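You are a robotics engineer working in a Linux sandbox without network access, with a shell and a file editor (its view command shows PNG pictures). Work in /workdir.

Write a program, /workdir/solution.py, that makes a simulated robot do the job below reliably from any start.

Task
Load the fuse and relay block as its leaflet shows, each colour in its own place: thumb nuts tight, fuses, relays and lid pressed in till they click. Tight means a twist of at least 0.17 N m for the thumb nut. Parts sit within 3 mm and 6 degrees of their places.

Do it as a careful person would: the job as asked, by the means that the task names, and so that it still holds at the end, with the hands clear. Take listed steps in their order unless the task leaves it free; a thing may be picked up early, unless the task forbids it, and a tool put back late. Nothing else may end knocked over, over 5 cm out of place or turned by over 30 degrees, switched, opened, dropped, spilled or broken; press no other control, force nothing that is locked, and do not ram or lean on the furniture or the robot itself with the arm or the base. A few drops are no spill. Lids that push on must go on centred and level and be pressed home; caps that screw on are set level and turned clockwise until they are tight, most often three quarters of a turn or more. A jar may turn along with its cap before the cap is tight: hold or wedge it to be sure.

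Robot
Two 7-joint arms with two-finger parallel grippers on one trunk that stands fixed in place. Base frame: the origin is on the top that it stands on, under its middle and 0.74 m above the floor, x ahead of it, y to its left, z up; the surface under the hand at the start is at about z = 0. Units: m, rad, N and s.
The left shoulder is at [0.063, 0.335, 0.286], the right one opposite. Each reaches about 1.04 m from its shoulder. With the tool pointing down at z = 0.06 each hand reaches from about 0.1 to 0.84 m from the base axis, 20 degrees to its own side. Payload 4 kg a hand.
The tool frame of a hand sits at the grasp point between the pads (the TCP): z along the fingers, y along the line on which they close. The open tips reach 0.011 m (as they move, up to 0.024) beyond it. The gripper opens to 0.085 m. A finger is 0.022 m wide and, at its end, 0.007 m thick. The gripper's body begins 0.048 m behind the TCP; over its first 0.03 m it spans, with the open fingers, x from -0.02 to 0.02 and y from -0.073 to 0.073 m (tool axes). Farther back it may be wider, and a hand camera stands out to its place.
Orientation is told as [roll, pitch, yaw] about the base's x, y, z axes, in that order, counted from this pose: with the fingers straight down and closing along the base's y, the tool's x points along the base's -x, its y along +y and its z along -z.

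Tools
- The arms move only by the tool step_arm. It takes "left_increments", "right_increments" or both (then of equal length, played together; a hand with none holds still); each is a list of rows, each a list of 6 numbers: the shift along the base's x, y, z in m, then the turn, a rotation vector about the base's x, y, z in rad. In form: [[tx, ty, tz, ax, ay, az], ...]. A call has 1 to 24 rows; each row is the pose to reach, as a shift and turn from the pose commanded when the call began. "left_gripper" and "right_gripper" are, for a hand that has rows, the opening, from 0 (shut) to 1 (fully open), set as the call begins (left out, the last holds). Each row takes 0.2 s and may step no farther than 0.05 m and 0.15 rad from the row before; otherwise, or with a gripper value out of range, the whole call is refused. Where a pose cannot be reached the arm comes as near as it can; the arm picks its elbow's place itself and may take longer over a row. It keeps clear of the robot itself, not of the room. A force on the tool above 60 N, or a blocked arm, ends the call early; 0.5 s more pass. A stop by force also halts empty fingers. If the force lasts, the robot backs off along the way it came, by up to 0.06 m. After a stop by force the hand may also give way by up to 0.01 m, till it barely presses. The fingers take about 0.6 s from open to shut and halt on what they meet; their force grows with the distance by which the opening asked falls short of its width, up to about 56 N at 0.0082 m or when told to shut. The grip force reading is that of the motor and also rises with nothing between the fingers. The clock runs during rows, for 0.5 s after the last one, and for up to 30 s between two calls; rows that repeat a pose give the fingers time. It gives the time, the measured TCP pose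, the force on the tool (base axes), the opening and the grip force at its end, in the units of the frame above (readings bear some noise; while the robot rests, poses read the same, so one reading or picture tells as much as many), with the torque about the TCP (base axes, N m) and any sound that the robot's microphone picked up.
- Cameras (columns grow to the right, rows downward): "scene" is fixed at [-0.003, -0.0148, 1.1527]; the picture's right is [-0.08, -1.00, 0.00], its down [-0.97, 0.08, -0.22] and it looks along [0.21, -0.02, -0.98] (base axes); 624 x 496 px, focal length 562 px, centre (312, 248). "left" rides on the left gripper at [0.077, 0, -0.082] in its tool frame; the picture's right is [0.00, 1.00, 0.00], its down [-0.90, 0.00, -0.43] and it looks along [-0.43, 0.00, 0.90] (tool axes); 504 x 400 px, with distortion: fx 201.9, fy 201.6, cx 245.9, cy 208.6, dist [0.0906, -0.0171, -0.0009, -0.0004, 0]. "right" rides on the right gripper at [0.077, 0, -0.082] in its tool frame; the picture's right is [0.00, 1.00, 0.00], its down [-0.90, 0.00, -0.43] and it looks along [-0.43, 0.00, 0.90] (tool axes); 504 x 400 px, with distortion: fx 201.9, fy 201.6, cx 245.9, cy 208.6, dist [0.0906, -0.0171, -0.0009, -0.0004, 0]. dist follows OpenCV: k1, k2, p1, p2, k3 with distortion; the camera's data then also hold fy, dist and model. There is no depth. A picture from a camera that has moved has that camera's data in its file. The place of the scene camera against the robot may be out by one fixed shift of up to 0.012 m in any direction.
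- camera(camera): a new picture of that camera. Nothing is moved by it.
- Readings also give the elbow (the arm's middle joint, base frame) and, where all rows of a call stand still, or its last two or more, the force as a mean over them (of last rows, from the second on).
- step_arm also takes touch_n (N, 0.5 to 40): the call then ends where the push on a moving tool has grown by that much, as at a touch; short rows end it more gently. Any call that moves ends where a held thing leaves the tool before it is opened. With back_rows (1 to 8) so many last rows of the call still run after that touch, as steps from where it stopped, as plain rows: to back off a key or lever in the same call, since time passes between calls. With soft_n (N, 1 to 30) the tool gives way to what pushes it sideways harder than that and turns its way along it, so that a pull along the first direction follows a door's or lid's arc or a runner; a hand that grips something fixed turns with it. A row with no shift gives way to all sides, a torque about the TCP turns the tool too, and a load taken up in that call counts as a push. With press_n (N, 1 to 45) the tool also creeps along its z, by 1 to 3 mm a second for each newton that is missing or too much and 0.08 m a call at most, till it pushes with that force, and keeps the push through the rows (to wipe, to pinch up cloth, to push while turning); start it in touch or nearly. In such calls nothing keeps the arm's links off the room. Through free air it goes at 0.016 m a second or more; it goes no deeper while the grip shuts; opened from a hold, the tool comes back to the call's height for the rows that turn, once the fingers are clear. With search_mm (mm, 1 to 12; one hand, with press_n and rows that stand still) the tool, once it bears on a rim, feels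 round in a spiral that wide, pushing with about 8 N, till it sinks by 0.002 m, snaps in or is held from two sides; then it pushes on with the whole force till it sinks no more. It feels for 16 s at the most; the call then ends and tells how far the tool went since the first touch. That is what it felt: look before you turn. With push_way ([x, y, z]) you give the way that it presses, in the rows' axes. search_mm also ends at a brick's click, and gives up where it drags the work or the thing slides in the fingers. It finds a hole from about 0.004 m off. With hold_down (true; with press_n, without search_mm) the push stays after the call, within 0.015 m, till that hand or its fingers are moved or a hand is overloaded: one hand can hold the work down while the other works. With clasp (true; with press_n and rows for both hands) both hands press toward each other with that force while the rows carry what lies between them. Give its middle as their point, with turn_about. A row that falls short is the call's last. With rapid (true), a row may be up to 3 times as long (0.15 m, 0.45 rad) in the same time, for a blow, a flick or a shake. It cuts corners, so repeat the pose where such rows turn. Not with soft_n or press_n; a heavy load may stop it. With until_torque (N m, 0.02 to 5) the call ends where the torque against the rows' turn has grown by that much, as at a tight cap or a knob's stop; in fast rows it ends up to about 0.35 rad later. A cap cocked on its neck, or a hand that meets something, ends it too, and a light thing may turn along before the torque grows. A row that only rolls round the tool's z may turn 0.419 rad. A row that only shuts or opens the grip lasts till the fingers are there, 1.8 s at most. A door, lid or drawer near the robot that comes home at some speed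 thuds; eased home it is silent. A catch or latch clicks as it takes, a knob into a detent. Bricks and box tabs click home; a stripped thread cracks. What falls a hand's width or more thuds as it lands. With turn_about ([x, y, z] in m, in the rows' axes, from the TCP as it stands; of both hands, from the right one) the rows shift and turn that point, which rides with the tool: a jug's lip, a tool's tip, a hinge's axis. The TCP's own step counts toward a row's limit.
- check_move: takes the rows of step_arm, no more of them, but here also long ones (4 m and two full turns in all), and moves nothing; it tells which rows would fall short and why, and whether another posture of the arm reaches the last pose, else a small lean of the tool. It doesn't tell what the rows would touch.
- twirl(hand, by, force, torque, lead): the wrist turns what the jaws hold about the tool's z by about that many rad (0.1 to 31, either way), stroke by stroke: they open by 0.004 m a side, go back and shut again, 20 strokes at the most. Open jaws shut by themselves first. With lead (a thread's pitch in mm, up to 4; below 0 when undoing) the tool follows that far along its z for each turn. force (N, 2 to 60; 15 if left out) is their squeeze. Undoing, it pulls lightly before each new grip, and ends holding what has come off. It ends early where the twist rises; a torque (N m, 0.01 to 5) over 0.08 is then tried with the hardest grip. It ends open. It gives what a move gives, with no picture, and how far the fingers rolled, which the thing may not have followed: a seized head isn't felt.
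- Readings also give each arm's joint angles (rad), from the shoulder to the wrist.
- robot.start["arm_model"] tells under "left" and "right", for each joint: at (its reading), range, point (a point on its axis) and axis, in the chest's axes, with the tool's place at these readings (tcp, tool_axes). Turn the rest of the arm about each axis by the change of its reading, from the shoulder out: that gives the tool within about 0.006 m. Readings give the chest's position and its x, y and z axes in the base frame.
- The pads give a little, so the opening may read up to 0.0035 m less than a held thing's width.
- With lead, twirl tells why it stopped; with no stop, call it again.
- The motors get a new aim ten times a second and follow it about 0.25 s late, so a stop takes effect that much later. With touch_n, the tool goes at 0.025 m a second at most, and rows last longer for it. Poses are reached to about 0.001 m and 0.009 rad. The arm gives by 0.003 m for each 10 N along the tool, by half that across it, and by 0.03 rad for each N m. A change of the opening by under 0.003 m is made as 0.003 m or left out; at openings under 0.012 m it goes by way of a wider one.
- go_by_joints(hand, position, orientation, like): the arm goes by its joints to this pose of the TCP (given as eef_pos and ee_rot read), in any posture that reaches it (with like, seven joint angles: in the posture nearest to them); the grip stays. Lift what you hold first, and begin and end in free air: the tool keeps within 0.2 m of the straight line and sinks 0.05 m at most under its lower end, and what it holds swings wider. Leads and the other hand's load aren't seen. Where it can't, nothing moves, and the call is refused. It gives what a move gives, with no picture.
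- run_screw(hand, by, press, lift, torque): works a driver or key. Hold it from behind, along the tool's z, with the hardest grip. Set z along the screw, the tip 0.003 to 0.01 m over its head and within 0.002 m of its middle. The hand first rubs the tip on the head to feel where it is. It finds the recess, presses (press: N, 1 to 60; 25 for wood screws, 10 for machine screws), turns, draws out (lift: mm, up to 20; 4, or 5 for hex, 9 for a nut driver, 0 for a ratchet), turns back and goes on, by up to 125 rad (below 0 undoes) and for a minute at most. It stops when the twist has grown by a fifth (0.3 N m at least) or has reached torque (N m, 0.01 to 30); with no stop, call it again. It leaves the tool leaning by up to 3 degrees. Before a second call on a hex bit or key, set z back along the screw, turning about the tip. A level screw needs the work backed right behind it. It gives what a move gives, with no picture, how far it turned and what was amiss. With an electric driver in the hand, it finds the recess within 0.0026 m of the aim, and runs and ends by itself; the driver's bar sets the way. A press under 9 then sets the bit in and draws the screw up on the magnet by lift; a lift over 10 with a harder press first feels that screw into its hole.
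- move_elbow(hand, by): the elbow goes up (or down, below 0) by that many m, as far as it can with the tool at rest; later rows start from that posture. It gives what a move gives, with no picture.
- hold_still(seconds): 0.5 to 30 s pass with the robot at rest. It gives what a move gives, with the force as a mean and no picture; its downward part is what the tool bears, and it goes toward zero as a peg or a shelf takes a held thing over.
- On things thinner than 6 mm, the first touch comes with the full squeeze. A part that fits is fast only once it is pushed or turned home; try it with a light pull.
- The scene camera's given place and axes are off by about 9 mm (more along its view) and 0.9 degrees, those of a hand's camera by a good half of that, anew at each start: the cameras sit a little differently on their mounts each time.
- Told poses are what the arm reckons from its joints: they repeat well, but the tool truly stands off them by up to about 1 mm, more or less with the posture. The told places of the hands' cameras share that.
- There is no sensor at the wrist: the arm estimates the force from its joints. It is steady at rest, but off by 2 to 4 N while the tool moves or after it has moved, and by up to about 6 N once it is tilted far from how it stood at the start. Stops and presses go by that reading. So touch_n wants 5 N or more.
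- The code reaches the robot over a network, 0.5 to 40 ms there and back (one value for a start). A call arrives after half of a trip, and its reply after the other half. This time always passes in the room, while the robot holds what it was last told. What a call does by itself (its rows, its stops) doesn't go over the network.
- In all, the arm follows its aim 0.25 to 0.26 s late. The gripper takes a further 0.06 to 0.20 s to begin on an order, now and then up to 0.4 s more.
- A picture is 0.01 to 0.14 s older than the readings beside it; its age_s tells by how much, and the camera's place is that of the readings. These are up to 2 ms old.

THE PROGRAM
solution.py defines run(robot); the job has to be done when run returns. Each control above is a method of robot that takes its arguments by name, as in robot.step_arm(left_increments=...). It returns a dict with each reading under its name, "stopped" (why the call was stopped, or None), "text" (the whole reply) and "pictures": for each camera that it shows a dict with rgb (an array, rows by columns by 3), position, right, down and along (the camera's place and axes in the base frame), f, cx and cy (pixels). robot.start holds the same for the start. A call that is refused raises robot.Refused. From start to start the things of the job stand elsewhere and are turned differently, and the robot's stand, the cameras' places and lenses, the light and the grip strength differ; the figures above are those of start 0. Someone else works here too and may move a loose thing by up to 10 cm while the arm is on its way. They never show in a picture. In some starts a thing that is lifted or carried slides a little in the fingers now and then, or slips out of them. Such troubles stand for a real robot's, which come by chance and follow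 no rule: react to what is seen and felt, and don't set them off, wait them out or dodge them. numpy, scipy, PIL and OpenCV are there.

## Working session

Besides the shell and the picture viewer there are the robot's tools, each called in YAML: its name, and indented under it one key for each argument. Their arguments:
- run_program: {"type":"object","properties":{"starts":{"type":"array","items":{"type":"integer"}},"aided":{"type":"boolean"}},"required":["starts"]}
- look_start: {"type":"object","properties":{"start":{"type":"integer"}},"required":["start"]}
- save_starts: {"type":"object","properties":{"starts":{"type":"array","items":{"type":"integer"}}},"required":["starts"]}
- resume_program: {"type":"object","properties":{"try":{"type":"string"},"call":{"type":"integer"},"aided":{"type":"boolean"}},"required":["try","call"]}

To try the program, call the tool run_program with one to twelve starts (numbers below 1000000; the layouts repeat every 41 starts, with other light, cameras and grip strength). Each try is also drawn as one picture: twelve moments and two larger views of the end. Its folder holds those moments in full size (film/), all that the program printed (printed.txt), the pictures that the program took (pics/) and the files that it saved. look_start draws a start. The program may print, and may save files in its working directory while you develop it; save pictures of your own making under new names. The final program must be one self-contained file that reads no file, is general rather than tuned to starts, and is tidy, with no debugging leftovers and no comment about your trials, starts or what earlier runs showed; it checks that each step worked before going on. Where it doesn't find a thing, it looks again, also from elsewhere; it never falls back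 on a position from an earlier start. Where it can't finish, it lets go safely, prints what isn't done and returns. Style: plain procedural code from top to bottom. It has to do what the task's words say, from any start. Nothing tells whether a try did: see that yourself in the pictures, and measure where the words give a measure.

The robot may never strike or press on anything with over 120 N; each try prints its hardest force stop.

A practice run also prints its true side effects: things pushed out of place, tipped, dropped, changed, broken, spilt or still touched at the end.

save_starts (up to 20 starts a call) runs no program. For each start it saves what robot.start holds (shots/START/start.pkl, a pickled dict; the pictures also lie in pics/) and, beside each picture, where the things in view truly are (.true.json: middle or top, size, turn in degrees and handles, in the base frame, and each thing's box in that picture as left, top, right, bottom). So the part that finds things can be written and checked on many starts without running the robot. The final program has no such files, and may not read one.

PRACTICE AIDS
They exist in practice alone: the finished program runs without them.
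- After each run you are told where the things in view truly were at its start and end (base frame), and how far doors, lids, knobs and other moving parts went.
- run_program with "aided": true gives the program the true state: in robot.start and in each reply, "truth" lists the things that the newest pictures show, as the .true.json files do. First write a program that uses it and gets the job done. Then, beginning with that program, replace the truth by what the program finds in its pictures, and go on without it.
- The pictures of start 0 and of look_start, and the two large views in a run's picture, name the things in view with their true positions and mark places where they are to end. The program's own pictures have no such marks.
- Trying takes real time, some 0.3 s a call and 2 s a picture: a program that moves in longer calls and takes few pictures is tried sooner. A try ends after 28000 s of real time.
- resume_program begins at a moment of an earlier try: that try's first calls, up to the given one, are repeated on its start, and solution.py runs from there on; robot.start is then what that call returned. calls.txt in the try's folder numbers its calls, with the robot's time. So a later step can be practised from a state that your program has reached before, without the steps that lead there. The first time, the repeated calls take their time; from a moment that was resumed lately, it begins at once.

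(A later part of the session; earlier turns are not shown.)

```bash
cd /workdir; cat src/80_fitting.py src/90_run.py src/x_log.py src/x_run.py src/x_e9.py build.sh ed.py an.sh; ls runs | tail -30
```

```text
# ---------------------------------------------------------------- fitting things into the block

def seat_pose(frame, place_in_block, height, flip=0.0):
    x, y, yaw = place_in_block
    return chain(frame, (np.array([x, y, height]), about_z(yaw + flip)))


def block_as_seen(robot, hand, near):
    """The block's pose as a close view shows it, which takes out the arm's error in this posture."""
    view = snap(robot, hand)
    hidden = [(part["kind"], part["pose"]) for part in parts if part["done"]]
    for kind, pose in hidden + [(held[hand]["part"]["kind"], chain(view["tool"], held[hand]["pose"]))]:
        paint(view, unhidden(view), place(pose, part_outline(kind)), 0)

    def changed(change):
        return near + change[:3] + about_z(change[3]) @ (block[hand][0] - near), about_z(change[3]) @ block[hand][1]

    change = np.zeros(4)
    for reach in (4, 2):
        measures = rim_measures(view, changed(change), reach)
        weights = 0.6 / (1 + (length(place(block[hand], measures[0]) - near) / 0.1) ** 2)
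        if len(weights) > 12:
            change = least_squares(lambda x: np.r_[weights * rim_misfit(view, measures, changed(x)), x * [500, 500, 700, 100]],
                                   change, loss="soft_l1", f_scale=0.3, x_scale=1e-3).x
    return changed(change)


def push(robot, hand, home):
    """Presses down ever harder, giving way sideways so that nothing jams, till something has
    snapped in with the tool at the height given. Tells whether it has."""
    for force in (15, 24, 32, 39, 45, None):
        if force:
            step(robot, hand, np.zeros((10, 6)), press_n=force, soft_n=2)
        else:
            step(robot, hand, np.outer(np.arange(1, 4) * -0.001, [0, 0, 1, 0, 0, 0]))
        if now["snapped"] and tool_pose(hand)[0][2] < home + 0.003:
            return True
        if now["stopped"]:
            break
    return False


def ease_off(robot, hand):
    """Takes the push off the tool."""
    for _ in range(4):
        force = now[hand + "_contact_force"][2]
        if force > 5:
            step(robot, hand, [[0, 0, force / 3200, 0, 0, 0]])


def press_in(robot, hand, part, home):
    """Presses a fuse or relay that stands in its pocket home with the shut fingertips, if need be
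    with the other hand too. Tells whether it has snapped in."""
    top = home[0] + (part_outline(part["kind"])[:, 2].max() + tip_reach(0) - 0.001) * Z
    for hand in (hand, OTHER[hand], hand):
        tools = np.array([top] * 2), home[1] @ about_z(np.array([0, np.pi])) @ TOOL_DOWN
        cost = strain(hand, tools) + 0.2 * length(turn_of(tools[1] @ tool_pose(hand)[1].T))
        goal = pick_out(tools, cost.argmin())
        if np.isfinite(cost.min()) and reach_out(robot, hand, shifted(goal, 0.03 * Z), 0.0, goal):
            stands = lower(robot, hand, shifted(goal, -0.002 * Z)) < 0.015 and now["stopped"]
            done = stands and push(robot, hand, top[2])
            ease_off(robot, hand)
            rise(robot, hand, 0.03)
            if done or not stands:
                return bool(done)
    return False


def tighten(robot, hand):
    """Runs the held thumb nut down its stud till it is tight. Tells whether it got tight."""
    turned = 0
    while turned < 70:
        note(robot.twirl(hand=hand, by=12, force=15, torque=NUT_TORQUE, lead=1.25))
        turned += 12
        if "rose to the torque" in (now["stopped"] or ""):
            return turned > 12
    return False


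def feel_way_in(robot, hand, goal):
    """Lowers the held thing into its place, feeling round where it bears on a rim. Tells whether it is in."""
    entry = ENTRY[held[hand]["part"]["kind"]]
    short = lower(robot, hand, shifted(goal, (entry + 0.006) * Z))
    short = lower(robot, hand, goal, 0.0015) if short < 0.002 else short + entry
    if 0.003 < short < entry + 0.005:
        step(robot, hand, np.zeros((2, 6)), press_n=9, search_mm=4, push_way=[0, 0, -1])
        short = tool_pose(hand)[0][2] - goal[0][2]
    return short < 0.003


def set_in(robot, hand, place_in_block, flip):
    """Takes the held thing to its place in the block and makes it fast there. Tells whether it is."""
    part = held[hand]["part"]
    kind = part["kind"]

    def goal_in(frame):
        return chain(seat_pose(frame, place_in_block, LET_GO_Z[kind], flip), invert(held[hand]["pose"]))

    height = HOVER + (0.02 if kind == "lid" else 0)
    if not carry(robot, hand, goal_in(block[hand]), height):
        return False
    frame = block[hand] if kind == "lid" else block_as_seen(robot, hand, seat_pose(block[hand], place_in_block, DECK_Z)[0])
    goal, home = goal_in(frame), seat_pose(frame, place_in_block, HOME_Z[kind], flip)
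    go_straight(robot, hand, shifted(goal, height * Z))
    now["snapped"] = False
    if not feel_way_in(robot, hand, goal):
        setbacks.append((hand, goal))
        ease_off(robot, hand)
        rise(robot, hand, height)
        still_held(robot, hand)
        return False
    if not still_held(robot, hand):
        return False
    if kind == "thumb nut":
        done = tighten(robot, hand)
    elif kind == "lid":
        done = push(robot, hand, goal[0][2] + HOME_Z[kind] - LET_GO_Z[kind])
        ease_off(robot, hand)
    else:
        done = True
    let_go(robot, hand, 0.0035)
    if kind in PLUGS:
        done = press_in(robot, hand, part, home)
    if done:
        part.update(pose=home, done=True)
    else:
        lose(part, home[0], dropped=True)
    return done


def fit_one(robot, kind, colour, place_in_block):
    """Fits a thing of this kind and colour at this place. Tells whether it is fast there."""
    seat = seat_pose(block["left"], place_in_block, LET_GO_Z[kind])
    good = grips(kind)["value"].max() - (4.2 if kind == "fuse" else 2.2)
    setbacks.clear()
    for _ in range(20):
        loose = [part for part in parts if (part["kind"], part["colour"]) == (kind, colour) and not part["done"]]
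        for part in loose:
            if not part["pose"] and ("near" in part or not any(other["pose"] for other in loose)):
                look_for(robot, part)
        options = [(part, direct_plans(part, seat)) for part in loose if part["pose"]]
        if not options:
            continue
        part, plans = max(options, key=lambda option: (option[1][0]["value"] if option[1] else -9) - option[0]["tries"]
                          + 20 * (option[0]["laid_out"] or option[0]["dropped"]))
        part["tries"] += 1
        if part["tries"] == 1 and kind != "lid" and may_lean(part, part["pose"]):
            look_closer(robot, part)
            plans = direct_plans(part, seat)
        if (not plans or plans[0]["value"] < good - 1.5 * part["laid_out"]) and lay_out(robot, part, seat):
            continue
        if not plans:
            if not nudge(robot, part):
                make_room(robot, part)
        elif take(robot, part, plans[0]):
            if set_in(robot, plans[0]["hand"], place_in_block, plans[0]["turn"]):
                return True
            if plans[0]["hand"] in held:
                put_aside(robot, plans[0]["hand"])
    return False


def make_room(robot, part):
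    """Moves the nearest loose neighbour of a thing that can't be got at; without one, the thing is seen afresh."""
    others = [other for other in parts if other is not part and other["pose"] and not other["done"]
              and other["kind"] != "rack" and length(other["pose"][0] - part["pose"][0]) < 0.06 + spread_for(other["kind"])[0]]
    for other in sorted(others, key=lambda other: length(other["pose"][0] - part["pose"][0])):
        if lay_out(robot, other, seat_pose(block["left"], (0, 0, 0), LET_GO_Z[other["kind"]] + 0.06)):
            return
    lose(part, part["pose"][0])
# ---------------------------------------------------------------- the job

def add_parts(sorts):
    added = [{"kind": kind, "colour": colour, "pose": None, "tries": 0, "dropped": False, "laid_out": False, "done": False}
             for kind, colour in sorts]
    parts.extend(added)
    return added


def find_and_calibrate(robot):
    """Finds the block and calibrates both hands' cameras on it. Gives the pictures taken, or None."""
    views = [view_of(name, picture) for name, picture in robot.start["pictures"].items()]
    fixtures["unseen"] = [box(flat_pose(0.75, 0, 0), (0, 0, 0), (0.25, 0.8, 0.15))]
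    for hand in HANDS:
        park(robot, hand)
    guess = find_block(views + [snap(robot, "scene")])
    if guess is None:
        guess = find_block(survey(robot, 0.3 * X, (0.15, 0.4), 0.02))
    if guess is None:
        return None
    del fixtures["unseen"]
    set_block_boxes(guess)
    set_leaflet_boxes(usual_board(guess))
    fixtures["wall"] = [box(guess, (0.57, 0, 0), (0.1, 1, 1))]
    views = []
    for hand in HANDS:
        taken = calibrate(robot, hand, guess) or calibrate(robot, hand, guess)
        park(robot, hand)
        if not taken:
            return None
        views += taken
    set_block_boxes(block["left"])
    return views


def take_stock(robot, views):
    """Finds racks, lid, leaflet and parts. Gives the leaflet's colours, or None."""
    middle = block["left"][0] + 0.025 * X
    views = views + survey(robot, middle, (0.36, 0.66), 0.006)
    board = find_leaflet(views)
    for kind, colour, count in (("rack", "wood", 2), ("lid", "grey", 1)):
        search(add_parts([(kind, colour)] * count), views, middle, (0.39, 0.59), SEARCH_HEIGHTS[kind])
    small = ([("main fuse", "orange")] + [("thumb nut", "red")] * 2 + [("fuse", colour) for colour in FUSE_COLOURS * 2]
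             + [("relay", colour) for colour in RELAY_COLOURS * 2])
    search(add_parts(small), views, middle, (0.39, 0.59))
    return read_leaflet(robot, board)


def load_block(robot):
    """Goes through the leaflet's steps. Gives what is left undone."""
    views = find_and_calibrate(robot)
    if views is None:
        return ["everything: the block was not found"]
    colours = take_stock(robot, views)
    if colours is None:
        return ["everything: the leaflet could not be read"]
    steps = ([("main fuse", "orange", (*np.mean(STUDS, 0), np.pi / 2))] + [("thumb nut", "red", (*stud, 0)) for stud in STUDS]
             + [("fuse", colour, (*pocket, np.pi / 2)) for colour, pocket in zip(colours, FUSE_POCKETS)]
             + [("relay", colour, (*pocket, 0)) for colour, pocket in zip(colours[len(FUSE_POCKETS):], RELAY_POCKETS)]
             + [("lid", "grey", (0, 0, np.pi / 2))])
    for k, (kind, colour, place_in_block) in enumerate(steps):
        if not fit_one(robot, kind, colour, place_in_block):
            return [f"{colour} {kind}" for kind, colour, _ in steps[k:]]
    return []


def run(robot):
    for state in (now, shoulder, mount, white, block, fixtures, parts, setbacks, held):
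        state.clear()
    note(robot.start)
    for hand in HANDS:
        points = robot.start["arm_model"][hand]["point"]
        shoulder[hand] = np.array([*points[0][:2], points[1][2]]) + robot.start["chest position"]
    undone = load_block(robot)
    for hand in HANDS:
        park(robot, hand)
    print("Not done: " + ", ".join(undone) if undone else "The block is loaded and its lid is on.")
import pickle, time, traceback
LOG=[]; _out=open('trace.txt','w'); TAG=['']; SNAPS=[]; FAILS=[]
def _f(x):
    if isinstance(x,np.ndarray): return np.round(x,3).tolist()
    if isinstance(x,(float,np.floating)): return round(float(x),4)
    return x
def T(*a): print('[%.0f c%d]'%(now.get('time',0),CALLS[0]),*[_f(x) for x in a],file=_out,flush=True)
def mm(x): return (np.asarray(x)*1e3).round(1).tolist()
CALLS=[0]
import copy
def state(): return copy.deepcopy(dict(mount=mount,white=white,block=block,shoulder=shoulder,fixtures=fixtures,parts=parts,held=held,now={k:v for k,v in now.items() if k not in('pictures',)}))
_snap=snap
def snap(robot,name):
    r=robot.camera(camera=name); v=view_of(name,r['pictures'][name]); v['truth']=r.get('truth'); v['tag']=TAG[0]; v['time']=now['time']; v['q']=now.get(name+'_joint angles')
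    v['state']=copy.deepcopy(dict(parts=parts,held=held)); LOG.append({k:x for k,x in v.items()}); return v
def dump(**extra):
    pickle.dump(dict(views=LOG,snaps=SNAPS,fails=FAILS,**state(),**extra),open('log.pkl','wb'))
def restore(path,call=None):
    L=pickle.load(open(path,'rb'))
    S=L if call is None else [s for c,s in L['snaps'] if c==call][-1]
    for k in ('mount','white','block','shoulder','fixtures','held'): globals()[k].clear(); globals()[k].update(S.get(k,{}))
    parts[:]=[dict(dict(done=False,laid_out=False),**p) for p in S.get('parts',[])]; CALLS[0]=call or 0
    return L
def R(h,label=''):
    t=now['text'].replace('the force on the tool changed by as much as was asked','TOUCH').split('; the commanded pose')[0]; i=[l for l in t.split('\n') if not any(l.startswith(p) for p in ('left_','right_','time','chest','left joints','right joints','stops so'))]
    T(label,'p',mm(now[h+'_eef_pos']),'F',now[h+'_contact_force'],'w',mm(now[h+'_gripper_width']),'|',' '.join(i)[:300])
def wrapfn(name,after=None,before=None):
    f=globals()[name]
    def g(*a,**k):
        b=before(*a,**k) if before else None
        r=f(*a,**k)
        if after: after(r,b,*a,**k)
        return r
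    globals()[name]=g
def true_near(view,kind,p):
    c=[t for t in view.get('truth') or [] if t['name']=={'fuse':'maxi fuse','relay':'plug-in relay','lid':'fuse block lid'}.get(kind,kind)]
    if not c: return ''
    t=min(c,key=lambda t:length(p-t['centre']))
    return 'true-bel %s tilt %s yaw %s'%(mm(t['centre']-p),t['tilt'],t['yaw'])
def pname(p): return p['colour']+' '+p['kind']
def pdesc(pose): return '%s up%s'%(mm(pose[0]),pose[1][2].round(2).tolist()) if pose else None
def arm_can_follow(robot,hand,path):
    rows = rows_for(tool_pose(hand), path)
    keep = np.unique(np.linspace(len(rows) - 1, 0, 24, endpoint=False).round().astype(int))
    try: reply = robot.check_move(**{hand + "_increments": rows[keep].tolist()})
    except robot.Refused as e: T('    refused',e); return False
    bad=any("fall short" in name for name in reply)
    if bad: T('    short',hand,path[0][-1],arm_terms(hand,pick_out(path,-1)).round(2),reply['text'][:200].replace('\n',' '))
    return not bad
wrapfn('travel',lambda r,b,robot,hand,goal,*a,**k: r or FAILS.append((state(),hand,goal,a)) or T('   !travel failed',hand,goal[0],now['stopped'],np.round(now[hand+'_joint angles'],2)))
wrapfn('unwind',lambda r,b,robot,hand: T('    unwind',hand,b,np.round(now[hand+'_joint angles'],2)),lambda robot,hand: np.round(now[hand+'_joint angles'],2))
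wrapfn('step',lambda r,b,robot,hand,rows,*a,**k: (r['stopped'] or ('heard' in r['text'] and 'heard: snap' not in r['text']) or 'search_mm' in k) and R(hand,'      step'))
def _tag(name):
    def b(*a,**k): TAG[0]=name
    return b
for _n in ('calibrate','survey','read_leaflet','close_ups','take','set_down','set_in'): wrapfn(_n,None,_tag({'calibrate':'cal','read_leaflet':'leaflet'}.get(_n,_n)))
def _fo(robot,kind,colour,pl): SNAPS.append((CALLS[0],state())); T('==',colour,kind,mm(pl[:2]))
wrapfn('fit_one',lambda r,b,*a: r or T('!! FAILED'),_fo)
wrapfn('take_stock',lambda r,b,*a: (T(r),[T('  ',pname(p),pdesc(p['pose']),p.get('fill')) for p in parts]))
wrapfn('take',lambda r,b,robot,part,plan: r or T('  !take failed'),lambda robot,part,plan: T('  take',plan['hand'],'stage' if 'spot' in plan else 'direct',pdesc(part['pose']),'v%.1f w%.0f gap%.0f tilt%.0f'%(plan['value'],plan['width']*1e3,plan['gap']*1e3,np.degrees(np.arccos(np.clip(-tools_for(part['pose'],plan)[1][2,2],-1,1))))))
wrapfn('refit',lambda r,b,part,view: T('    refit',mm(r[0][0]-part['pose'][0]),'%.1fdeg fill %.2f'%(np.degrees(gap_between(r[0],part['pose'])[1]),r[1]),true_near(view,part['kind'],r[0][0])))
wrapfn('lose',lambda r,b,part,near,dropped=False: T('  !lost',pname(part),mm(near),dropped))
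wrapfn('look_for',lambda r,b,robot,part: T('  looked for',pname(part),pdesc(part['pose']),part.get('fill'),part['pose'] and true_near(LOG[-1],part['kind'],part['pose'][0])))
wrapfn('set_down',lambda r,b,robot,hand,spot: T('    set down',r,mm(spot[0]),b['pose'] and mm(b['pose'][0]-spot[0])),lambda robot,hand,spot: held[hand]['part'])
wrapfn('look_closer',lambda r,b,robot,part: T('  closer',pdesc(part['pose']),true_near(LOG[-1],part['kind'],part['pose'][0])))
wrapfn('put_aside',None,lambda *a: T('  !put aside'))
wrapfn('make_room',None,lambda *a: T('  !make room'))
def _bs(r,b,robot,hand,near):
    v=LOG[-1]; w=chain(v['tool'],held[hand]['pose'])
    T('    held: seen',mm(place(chain(r,invert(block[hand])),near[None])[0]-near),'%.0fmrad'%(turn_of(r[1])[2]*1e3),true_near(v,held[hand]['part']['kind'],w[0]))
wrapfn('block_as_seen',_bs)
wrapfn('feel_way_in',lambda r,b,robot,hand,goal: T('    in' if r else '  !not in',mm(tool_pose(hand)[0]-goal[0])))
wrapfn('tighten',lambda r,b,robot,hand: (R(hand,'    tight %s'%r)))
wrapfn('push',lambda r,b,robot,hand,home: T('    push' if r else '  !push failed','from',mm(b[0][2]-home),'to',mm(tool_pose(hand)[0][2]-home),'F',now[hand+'_contact_force'],'drift',mm(tool_pose(hand)[0]-b[0])[:2],round(float(gap_between(b,tool_pose(hand))[1]),3)),lambda robot,hand,home: tool_pose(hand))
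wrapfn('nudge_plan',lambda r,b,part: T('  !nudge',pname(part),pdesc(part['pose']),r and (r[0],mm(r[1][0]),r[1][1][:,2].round(2).tolist(),mm(r[2]))))
class Counted:
    def __init__(s,r): s.r=r; s.start=r.start; s.Refused=r.Refused
    def __getattr__(s,n):
        f=getattr(s.r,n)
        def g(**k): CALLS[0]+=1; return f(**k)
        return g
_run=run
def run(robot):
    t=time.process_time()
    try: _run(Counted(robot))
    except Exception: T(traceback.format_exc()); print('CRASH')
    T('cpu',time.process_time()-t); dump()
def tr(kind,p): return true_near({'truth':now['truth']},kind,p)
def feel_way_in(robot,hand,goal):
    kind=held[hand]['part']['kind']
    T('grip',mm(held[hand]['pose'][0]),'lowest ball',mm(clearance(None,(goal[0][None],goal[1][None]),hand_balls(.029),obstacles())))
    lower(robot,hand,shifted(goal,.009*Z))
    for k in range(13):
        step(robot,hand,[[0,0,-.001,0,0,0]]*2); p=chain(tool_pose(hand),held[hand]['pose'])[0]
        T(k,'cmd',8-k,'at',mm(tool_pose(hand)[0]-goal[0]),'F',now[hand+'_contact_force'],'bel z',mm(p[2]),tr(kind,p),now['snapped'])
    ease_off(robot,hand)
    return True
wrapfn('let_go',lambda r,b,robot,hand,gap: T('let go',tr('fuse',b['pose'][0]),mm(b['pose'][0])),lambda robot,hand,gap: held[hand]['part'])
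def run(robot):
    restore('/workdir/runs/019_start3/log.pkl',226); note(robot.start); robot=Counted(robot)
    for c,p in (('green',0),('blue',1)): fit_one(robot,'fuse',c,(*FUSE_POCKETS[p],np.pi/2))
    dump()
#!/bin/bash
cd /workdir; { for f in src/[0-8]*.py; do cat $f; echo; echo; done; cat ${@:-src/90_run.py}; } > solution.py; python3 -m py_compile solution.py
def sub(f,a,b):
    f='/workdir/src/'+[n for n in __import__('os').listdir('/workdir/src') if n.startswith(f)][0]
    s=open(f).read(); assert s.count(a)==1,(f,s.count(a),a); open(f,'w').write(s.replace(a,b))
def fn(f,name,new):
    """replace a whole top-level function"""
    import re
    f='/workdir/src/'+[n for n in __import__('os').listdir('/workdir/src') if n.startswith(f)][0]
    s=open(f).read(); m=re.search(r'^def '+name+r'\(.*?(?=^\n\n\S|\Z)',s,re.S|re.M); assert m,name
    open(f,'w').write(s[:m.start()]+new.strip('\n')+'\n'+s[m.end():])
#!/bin/bash
# anomalies with the step they belong to
for d in "$@"; do echo "#### $d"; awk '/==/{h=$0; next} /!|unwind|refused|Trace|Error|short|limit|left the tool|thud|crack|looked|closer/{ if(h!=""){print h; h=""}; print }' $d/trace.txt | cut -c1-${W:-190} | head -${N:-40}; done
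005_start0
006_start0
007_start0
008_start0
008_start1
008_start2
008_start3
009_start0
010_start0
011_start0
012_start0
013_start0
014_start0
014_start17
014_start19
014_start28
014_start3
014_start7
015_start0
015_start3
016_start3
017_start3
018_start0
019_start0
019_start1
019_start17
019_start2
019_start3
019_start7
020_start3
```

```bash
cd /workdir; cat runs/020_start3/trace.txt | cut -c1-220; sed -n 20,75p runs/019_start3/trace.txt | cut -c1-240
```

```text
[740 c226] == green fuse [-5.0, 101.0]
[740 c226]   take right stage [96.1, 46.2, 4.5] up[1.0, 0.0, 0.0] v-0.1 w29 gap8 tilt30
[753 c232]     refit [1.3, 0.1, 0.0] 0.5deg fill 0.75 true-bel [-0.4, 1.6, 0.5] tilt 90 yaw -102.0
[770 c241] let go true-bel [0.1, -1.1, 0.4] tilt 90 yaw 121.0 [93.9, 237.1, 4.6]
[770 c242]     refit [-0.0, -1.2, 0.0] 0.2deg fill 0.71 true-bel [-0.2, -0.4, 0.5] tilt 90 yaw 121.0
[770 c242]     set down True [94.2, 237.7, 4.5] [-0.0, -1.2, 0.0]
[770 c242]   take right direct [94.2, 236.4, 4.5] up[1.0, 0.0, 0.0] v0.1 w29 gap8 tilt60
[776 c246]     refit [0.3, 0.0, 0.0] 1.5deg fill 0.71 true-bel [-0.5, -0.4, 0.5] tilt 90 yaw 121.0
[790 c254]     held: seen [-0.5, 0.9, -0.4] 3mrad true-bel [0.1, -1.0, 0.4] tilt 1 yaw -90.0
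[791 c255] grip [-2.9, 0.0, 32.2] lowest ball [1.4]
[795 c257] 0 cmd 8 at [-0.2, -0.3, 8.4] F [-1.5, -1.2, 1.3] bel z 53.9 true-bel [-0.4, -0.9, 0.1] tilt 1 yaw -90.0 False
[796 c258] 1 cmd 7 at [-0.3, -0.3, 7.2] F [-1.1, -2.3, 1.0] bel z 52.7 true-bel [-0.3, -0.9, 0.3] tilt 1 yaw -90.0 False
[796 c259] 2 cmd 6 at [-0.4, 0.3, 6.7] F [-1.1, -0.6, 0.7] bel z 52.2 true-bel [-0.2, -0.5, -0.2] tilt 1 yaw -90.0 False
[797 c260] 3 cmd 5 at [-0.3, 0.3, 6.3] F [-1.3, -1.1, 1.9] bel z 51.8 true-bel [-0.3, -0.5, 0.2] tilt 1 yaw -90.0 False
[798 c261] 4 cmd 4 at [-0.1, 0.0, 5.6] F [-1.7, -2.4, 3.8] bel z 51.1 true-bel [-0.5, -0.2, -0.1] tilt 1 yaw -90.0 False
[799 c262] 5 cmd 3 at [-0.1, 0.0, 5.5] F [-2.0, -2.9, 4.6] bel z 51.0 true-bel [-0.5, -0.2, -0.0] tilt 1 yaw -90.0 False
[800 c263] 6 cmd 2 at [0.1, 0.1, 4.9] F [-1.5, -2.1, 4.5] bel z 50.4 true-bel [-0.7, -0.3, 0.6] tilt 1 yaw -90.0 False
[801 c264] 7 cmd 1 at [0.1, 0.1, 4.8] F [-1.7, -2.4, 5.3] bel z 50.3 true-bel [-0.7, -0.3, -0.3] tilt 1 yaw -90.0 False
[802 c265] 8 cmd 0 at [0.3, 0.1, 4.3] F [-2.4, -2.7, 7.2] bel z 49.8 true-bel [-0.9, -0.4, 0.2] tilt 1 yaw -90.0 False
[803 c266] 9 cmd -1 at [0.4, 0.1, 2.4] F [-2.0, -3.3, 6.9] bel z 47.9 true-bel [-0.0, -0.4, 0.1] tilt 1 yaw -90.0 False
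[804 c267] 10 cmd -2 at [0.4, 0.1, 2.4] F [-2.0, -3.3, 6.9] bel z 47.9 true-bel [-0.0, -0.4, 0.1] tilt 1 yaw -90.0 False
[805 c268] 11 cmd -3 at [0.4, 0.1, 2.0] F [-2.9, -3.4, 9.2] bel z 47.5 true-bel [-0.0, -0.4, 0.5] tilt 1 yaw -90.0 False
[806 c269] 12 cmd -4 at [0.3, 0.0, 1.9] F [-1.5, -2.6, 9.1] bel z 47.5 true-bel [-0.0, -0.3, 0.5] tilt 1 yaw -90.0 False
[809 c273] let go true-bel [-0.1, -0.4, 0.6] tilt 1 yaw -90.0 [320.1, 261.4, 47.4]
[813 c276]       step p [319.0, 262.0, 88.5] F [0.0, 1.0, 2.5] w 0.0 | stopped in row 12 (right hand): TOUCH
[818 c278]     push from 6.7 to 0.1 F [-1.9, -0.1, 24.1] drift [-0.1, -0.1] 0.009
[822 c283] == blue fuse [-5.0, 73.0]
[822 c283]   take right direct [306.7, -340.1, 4.5] up[1.0, 0.0, 0.0] v-0.3 w29 gap8 tilt60
[827 c286]     refit [-0.8, -1.1, 0.0] 0.3deg fill 0.85 true-bel [0.1, 1.1, 0.5] tilt 90 yaw 22.0
[839 c293]     held: seen [0.1, 0.0, -0.1] 3mrad true-bel [-0.1, -0.0, 0.3] tilt 1 yaw -90.0
[840 c294] grip [-2.9, 0.0, 32.2] lowest ball [1.7]
[843 c296] 0 cmd 8 at [0.1, 0.1, 8.5] F [-2.5, -0.7, 1.4] bel z 54.6 true-bel [-0.4, -0.7, 0.4] tilt 1 yaw -90.0 False
[844 c297] 1 cmd 7 at [-0.2, -0.1, 7.2] F [0.3, -1.0, 0.3] bel z 53.3 true-bel [-0.1, -0.5, 0.7] tilt 1 yaw -90.0 False
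[845 c298] 2 cmd 6 at [0.0, -0.0, 6.2] F [1.2, 0.5, -0.8] bel z 52.3 true-bel [-0.3, -0.6, 0.7] tilt 2 yaw -90.0 False
[846 c299] 3 cmd 5 at [0.7, -0.3, 5.9] F [1.0, -1.7, 1.4] bel z 52.0 true-bel [-0.2, -0.2, 0.0] tilt 2 yaw -90.0 False
[847 c300] 4 cmd 4 at [0.7, -0.3, 5.9] F [1.6, -1.7, 1.3] bel z 52.0 true-bel [-0.2, -0.3, 0.0] tilt 2 yaw -90.0 False
[848 c301] 5 cmd 3 at [0.3, -0.3, 4.9] F [-0.6, -1.4, 3.4] bel z 51.0 true-bel [-0.8, -0.3, 0.0] tilt 2 yaw -90.0 False
[849 c302] 6 cmd 2 at [0.3, -0.3, 4.8] F [-0.8, -2.2, 5.0] bel z 50.9 true-bel [-0.8, -0.3, 0.1] tilt 2 yaw -90.0 False
[850 c303] 7 cmd 1 at [0.3, -0.3, 4.5] F [-0.8, -3.1, 6.0] bel z 50.6 true-bel [-0.8, -0.3, 0.4] tilt 2 yaw -90.0 False
[850 c304] 8 cmd 0 at [0.3, -0.3, 4.0] F [-0.5, -2.4, 7.8] bel z 50.1 true-bel [-0.8, -0.4, -0.1] tilt 2 yaw -90.0 False
[851 c305] 9 cmd -1 at [0.1, -0.4, 3.6] F [-0.8, -2.7, 8.4] bel z 49.7 true-bel [-0.6, -0.3, 0.3] tilt 2 yaw -90.0 False
[852 c306] 10 cmd -2 at [0.2, -0.4, 3.2] F [-1.0, -3.0, 8.3] bel z 49.3 true-bel [-0.7, -0.3, 0.7] tilt 2 yaw -90.0 False
[853 c307] 11 cmd -3 at [0.4, -0.2, 1.1] F [-1.8, -3.8, 8.2] bel z 47.2 true-bel [0.1, -0.4, 0.8] tilt 2 yaw -90.0 False
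[854 c308] 12 cmd -4 at [0.4, -0.2, 1.1] F [-1.9, -3.7, 8.1] bel z 47.2 true-bel [0.1, -0.4, 0.8] tilt 2 yaw -90.0 False
[857 c312] let go true-bel [0.1, 0.5, 0.7] tilt 1 yaw -90.0 [320.9, 232.5, 47.3]
[862 c315]       step p [320.5, 232.8, 88.4] F [-1.5, -0.3, 2.8] w 0.0 | stopped in row 12 (right hand): TOUCH
[867 c317]     push from 6.2 to 0.2 F [-0.2, -3.1, 22.9] drift [-0.4, 0.1] 0.011
[193 c125]    black relay [621.8, -160.2, 11.0] up[1.0, 0.0, 0.0] None
[193 c125]    purple relay [199.8, 47.9, 11.0] up[1.0, 0.0, 0.0] None
[193 c125]    teal relay [492.5, -331.0, 11.0] up[1.0, 0.0, 0.0] None
[193 c125] == orange main fuse [52.4, 51.5]
[193 c125]   take left direct [260.5, 543.7, 7.0] up[0.0, 0.0, 1.0] v2.6 w19 gap8 tilt0
[206 c130]     refit [0.1, -0.6, 0.0] 1.0deg fill 0.77 true-bel [0.5, -0.0, 0.0] tilt 0 yaw -28.0
[222 c138]     held: fit [6.5, -0.0, -6.9] 16.6deg gain 0.072 world [0.1, -6.5, 6.9] true-bel [-0.4, -0.4, -0.1] tilt 0 yaw 91.0
[222 c138]     seen [-0.1, -0.3, -0.2] yaw 6.2 mrad
[228 c141]     in [-0.6, 0.5, 0.5]
[231 c143] == red thumb nut [52.4, 77.0]
[231 c143]   take right stage [122.6, 227.4, 12.5] up[0.0, 0.0, 1.0] v4.2 w25 gap8 tilt15
[248 c149]     refit [1.1, -0.0, 0.0] 0.0deg fill 0.64 true-bel [-0.8, 0.6, 0.5] tilt 0 yaw -34.0
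[268 c159]     refit [0.9, -0.3, 0.0] 0.0deg fill 0.61 true-bel [-0.8, 0.8, 0.5] tilt 0 yaw -101.0
[268 c159]     set down True [453.9, 280.5, 12.5] [0.9, -0.3, 0.0]
[268 c159]   take left direct [454.8, 280.2, 12.5] up[0.0, 0.0, 1.0] v2.3 w25 gap8 tilt0
[282 c164]     unwind right [0.12, 0.67, 1.7, 1.53, -0.67, 1.68, 0.72] [-0.81, 0.23, -0.02, 1.45, 0.01, 1.46, -0.0]
[286 c169]     refit [-1.3, -0.8, 0.0] 0.0deg fill 0.66 true-bel [0.5, 1.6, 0.5] tilt 0 yaw -101.0
[294 c176]     held: fit [10.3, -0.0, -9.3] 19.4deg gain 0.078 world [10.3, 0.1, 9.3] true-bel [2.3, -0.4, 0.6] tilt 0 yaw -131.0
[294 c176]     seen [0.4, -0.5, 0.1] yaw 8.8 mrad
[299 c179]     in [-0.9, -0.1, 1.0]
[488 c183]     tight True p [376.6, 236.7, 90.3] F [-0.8, -0.2, 1.0] w 35.6 | fingers rolled: 1.641 strokes: 4 stopped: the twist at the wrist rose to the torque asked for
[490 c185] == red thumb nut [52.4, 26.0]
[490 c185]   take right stage [183.4, 385.4, 12.5] up[0.0, 0.0, 1.0] v4.2 w25 gap8 tilt15
[496 c188]     short right [0.185, 0.382, 0.036] [1.32, 0.66, 0.33, 0.18, -0.19, -2.4] right hand would fall short: row 19 (row 19: joint 4 at its end (1 is at the shoulder); short by 0.065 m and 0.035 rad; another posture of the arm reache
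[496 c189]     short right [0.185, 0.382, 0.036] [1.32, 0.66, 0.33, 0.18, -0.19, -2.4] right hand would fall short: row 20, 21, 22, 23, 24 (row 20: joint 7 at its end (1 is at the shoulder); short by 0.02 m and 0.192 rad; another posture of
[496 c189]    !travel failed right [0.185, 0.382, 0.076] None [-0.81, 0.24, -0.02, 1.5, 0.0, 1.4, -0.0]
[496 c189]   !take failed
[496 c189]   take right stage [183.4, 385.4, 12.5] up[0.0, 0.0, 1.0] v4.2 w25 gap8 tilt15
[516 c194]     refit [0.2, 0.4, 0.0] 0.0deg fill 0.69 true-bel [-0.6, 0.2, 0.5] tilt 0 yaw 50.0
[531 c204]     refit [0.8, -0.0, 0.0] 0.0deg fill 0.72 true-bel [-0.4, 0.1, 0.5] tilt 0 yaw 22.0
[531 c204]     set down True [373.6, 319.9, 12.5] [0.8, -0.0, 0.0]
[531 c204]   take left direct [374.4, 319.9, 12.5] up[0.0, 0.0, 1.0] v2.3 w25 gap8 tilt0
[543 c210]     refit [-0.2, -0.3, 0.0] 0.0deg fill 0.69 true-bel [-0.2, 0.4, 0.5] tilt 0 yaw 22.0
[552 c217]     held: fit [8.5, -0.0, -6.8] 18.5deg gain 0.087 world [8.5, 0.0, 6.8] true-bel [0.9, 0.1, -0.3] tilt 0 yaw -37.0
[552 c217]     seen [0.2, -0.6, -0.3] yaw 8.6 mrad
[558 c220]     in [-0.6, -0.1, 1.1]
[738 c224]     tight True p [376.1, 185.5, 91.5] F [0.7, -3.0, 0.2] w 35.6 | fingers rolled: 1.588 strokes: 3 stopped: the twist at the wrist rose to the torque asked for
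[740 c226] == green fuse [-5.0, 101.0]
[740 c226]   take right stage [356.2, -272.8, 4.5] up[1.0, 0.0, 0.0] v2.3 w29 gap8 tilt0
[752 c232]     refit [-0.4, -1.4, 0.0] 0.0deg fill 0.79 true-bel [0.2, 1.2, 0.5] tilt 90 yaw -132.0
[768 c242]     refit [-0.0, -0.4, 0.0] 0.8deg fill 0.36 true-bel [-0.3, -0.5, 0.5] tilt 90 yaw 120.0
[768 c242]     set down True [378.3, -280.1, 4.5] [-0.0, -0.4, 0.0]
[768 c242]   take right direct [378.3, -280.5, 4.5] up[1.0, 0.0, 0.0] v0.6 w29 gap8 tilt60
[775 c246]     refit [0.1, 0.1, 0.0] 1.3deg fill 0.25 true-bel [-0.4, -0.6, 0.5] tilt 90 yaw 120.0
[790 c254]     held: fit [-1.3, -0.0, 1.6] -3.0deg gain 0.005 world [0.0, 1.9, -0.7] true-bel [-0.3, -0.0, 0.1] tilt 0 yaw -90.0
[790 c254]     seen [-0.1, 0.5, -0.5] yaw 3.0 mrad
[796 c257]     in [0.0, -0.0, 2.7]
[804 c263]   !lost green fuse [320.0, 260.9, 41.5] True
[838 c284]   closer [319.9, 230.8, 49.0] up[1.0, 0.0, 0.0] true-bel [0.1, 12.2, 2.0] tilt 113 yaw 90.0
[838 c284]   looked for green fuse [319.9, 230.8, 49.0] up[1.0, 0.0, 0.0] None true-bel [0.1, 12.2, 2.0] tilt 113 yaw 90.0
[838 c284]   take left direct [319.9, 230.8, 49.0] up[1.0, 0.0, 0.0] v-0.4 w29 gap8 tilt75
[853 c290]     refit [-1.0, -0.5, 0.0] 0.8deg fill 0.61 true-bel [1.0, 12.7, 2.0] tilt 113 yaw 90.0
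[864 c297]     held: fit [-8.1, 0.0, 5.0] -35.9deg gain 0.281 world [-0.1, 9.1, -2.7] true-bel [-0.0, -1.7, 12.5] tilt 157 yaw 93.0
[864 c297]     seen [-0.1, 0.5, -0.4] yaw 9.1 mrad
[870 c300]     in [0.2, 0.0, -0.4]
[876 c305]       step p [318.9, 260.4, 80.7] F [-0.2, -2.1, 1.0] w 0.0 | stopped in row 11 (left hand): TOUCH
```

```bash
cd /workdir; grep -n "tight" runs/019_*/trace.txt | cut -c1-330; grep -n "twirl" runs/019_start2/calls.txt | cut -c1-300 | head -20; ls runs/019_start2; cat runs/019_start2/printed.txt | head
```

```text
runs/019_start0/trace.txt:36:[417 c163]     tight True p [327.4, -13.5, 91.1] F [-1.6, -0.4, 0.7] w 35.7 | fingers rolled: 1.274 strokes: 3 stopped: the twist at the wrist rose to the torque asked for
runs/019_start0/trace.txt:47:[637 c195]     tight True p [326.8, -64.5, 91.6] F [-1.2, -2.0, 2.4] w 36.0 | fingers rolled: 1.658 strokes: 3 stopped: the twist at the wrist rose to the torque asked for
runs/019_start1/trace.txt:40:[443 c166]     tight True p [376.4, 36.1, 91.4] F [-1.0, 0.0, 0.8] w 35.7 | fingers rolled: 1.676 strokes: 3 stopped: the twist at the wrist rose to the torque asked for
runs/019_start1/trace.txt:48:[642 c185]     tight True p [376.0, -14.5, 90.5] F [-0.4, 0.7, -0.8] w 35.7 | fingers rolled: 1.693 strokes: 3 stopped: the twist at the wrist rose to the torque asked for
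runs/019_start17/trace.txt:34:[424 c158]     tight True p [376.4, 137.0, 89.4] F [0.4, 0.8, -1.5] w 35.9 | fingers rolled: 1.536 strokes: 3 stopped: the twist at the wrist rose to the torque asked for
runs/019_start17/trace.txt:45:[657 c193]     tight True p [377.1, 86.0, 90.4] F [-0.5, 1.7, -0.5] w 35.9 | fingers rolled: 1.693 strokes: 3 stopped: the twist at the wrist rose to the torque asked for
runs/019_start2/trace.txt:35:[404 c157]     tight True p [377.3, 136.4, 89.7] F [0.1, -0.3, 0.0] w 35.5 | fingers rolled: 1.553 strokes: 3 stopped: the twist at the wrist rose to the torque asked for
runs/019_start2/trace.txt:42:[574 c177]     tight True p [377.5, 86.1, 88.7] F [0.6, -1.4, -1.2] w 35.5 | fingers rolled: 2.688 strokes: 4 stopped: the twist at the wrist rose to the torque asked for
runs/019_start3/trace.txt:40:[488 c183]     tight True p [376.6, 236.7, 90.3] F [-0.8, -0.2, 1.0] w 35.6 | fingers rolled: 1.641 strokes: 4 stopped: the twist at the wrist rose to the torque asked for
runs/019_start3/trace.txt:56:[738 c224]     tight True p [376.1, 185.5, 91.5] F [0.7, -3.0, 0.2] w 35.6 | fingers rolled: 1.588 strokes: 3 stopped: the twist at the wrist rose to the torque asked for
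runs/019_start7/trace.txt:40:[441 c175]     tight True p [376.0, 236.4, 89.5] F [-1.6, -2.2, -2.3] w 35.7 | fingers rolled: 1.693 strokes: 3 stopped: the twist at the wrist rose to the torque asked for
runs/019_start7/trace.txt:48:[654 c197]     tight True p [376.0, 185.8, 91.2] F [-0.7, -0.1, -1.6] w 35.7 | fingers rolled: 1.588 strokes: 3 stopped: the twist at the wrist rose to the torque asked for
154:154 273.6 s twirl
155:155 322.0 s twirl
156:156 379.5 s twirl
157:157 403.6 s twirl
175:175 489.7 s twirl
176:176 547.7 s twirl
177:177 574.5 s twirl
calls.txt
film
film.png
log.pkl
pics
printed.txt
solution.py
trace.txt
solution.py:1062: RuntimeWarning: invalid value encountered in divide
  blend = max(np.sort(around[0] / around[1])[-3], 0)
Not done: blue fuse, black relay, purple relay, purple relay, teal relay, teal relay, black relay, grey lid
```

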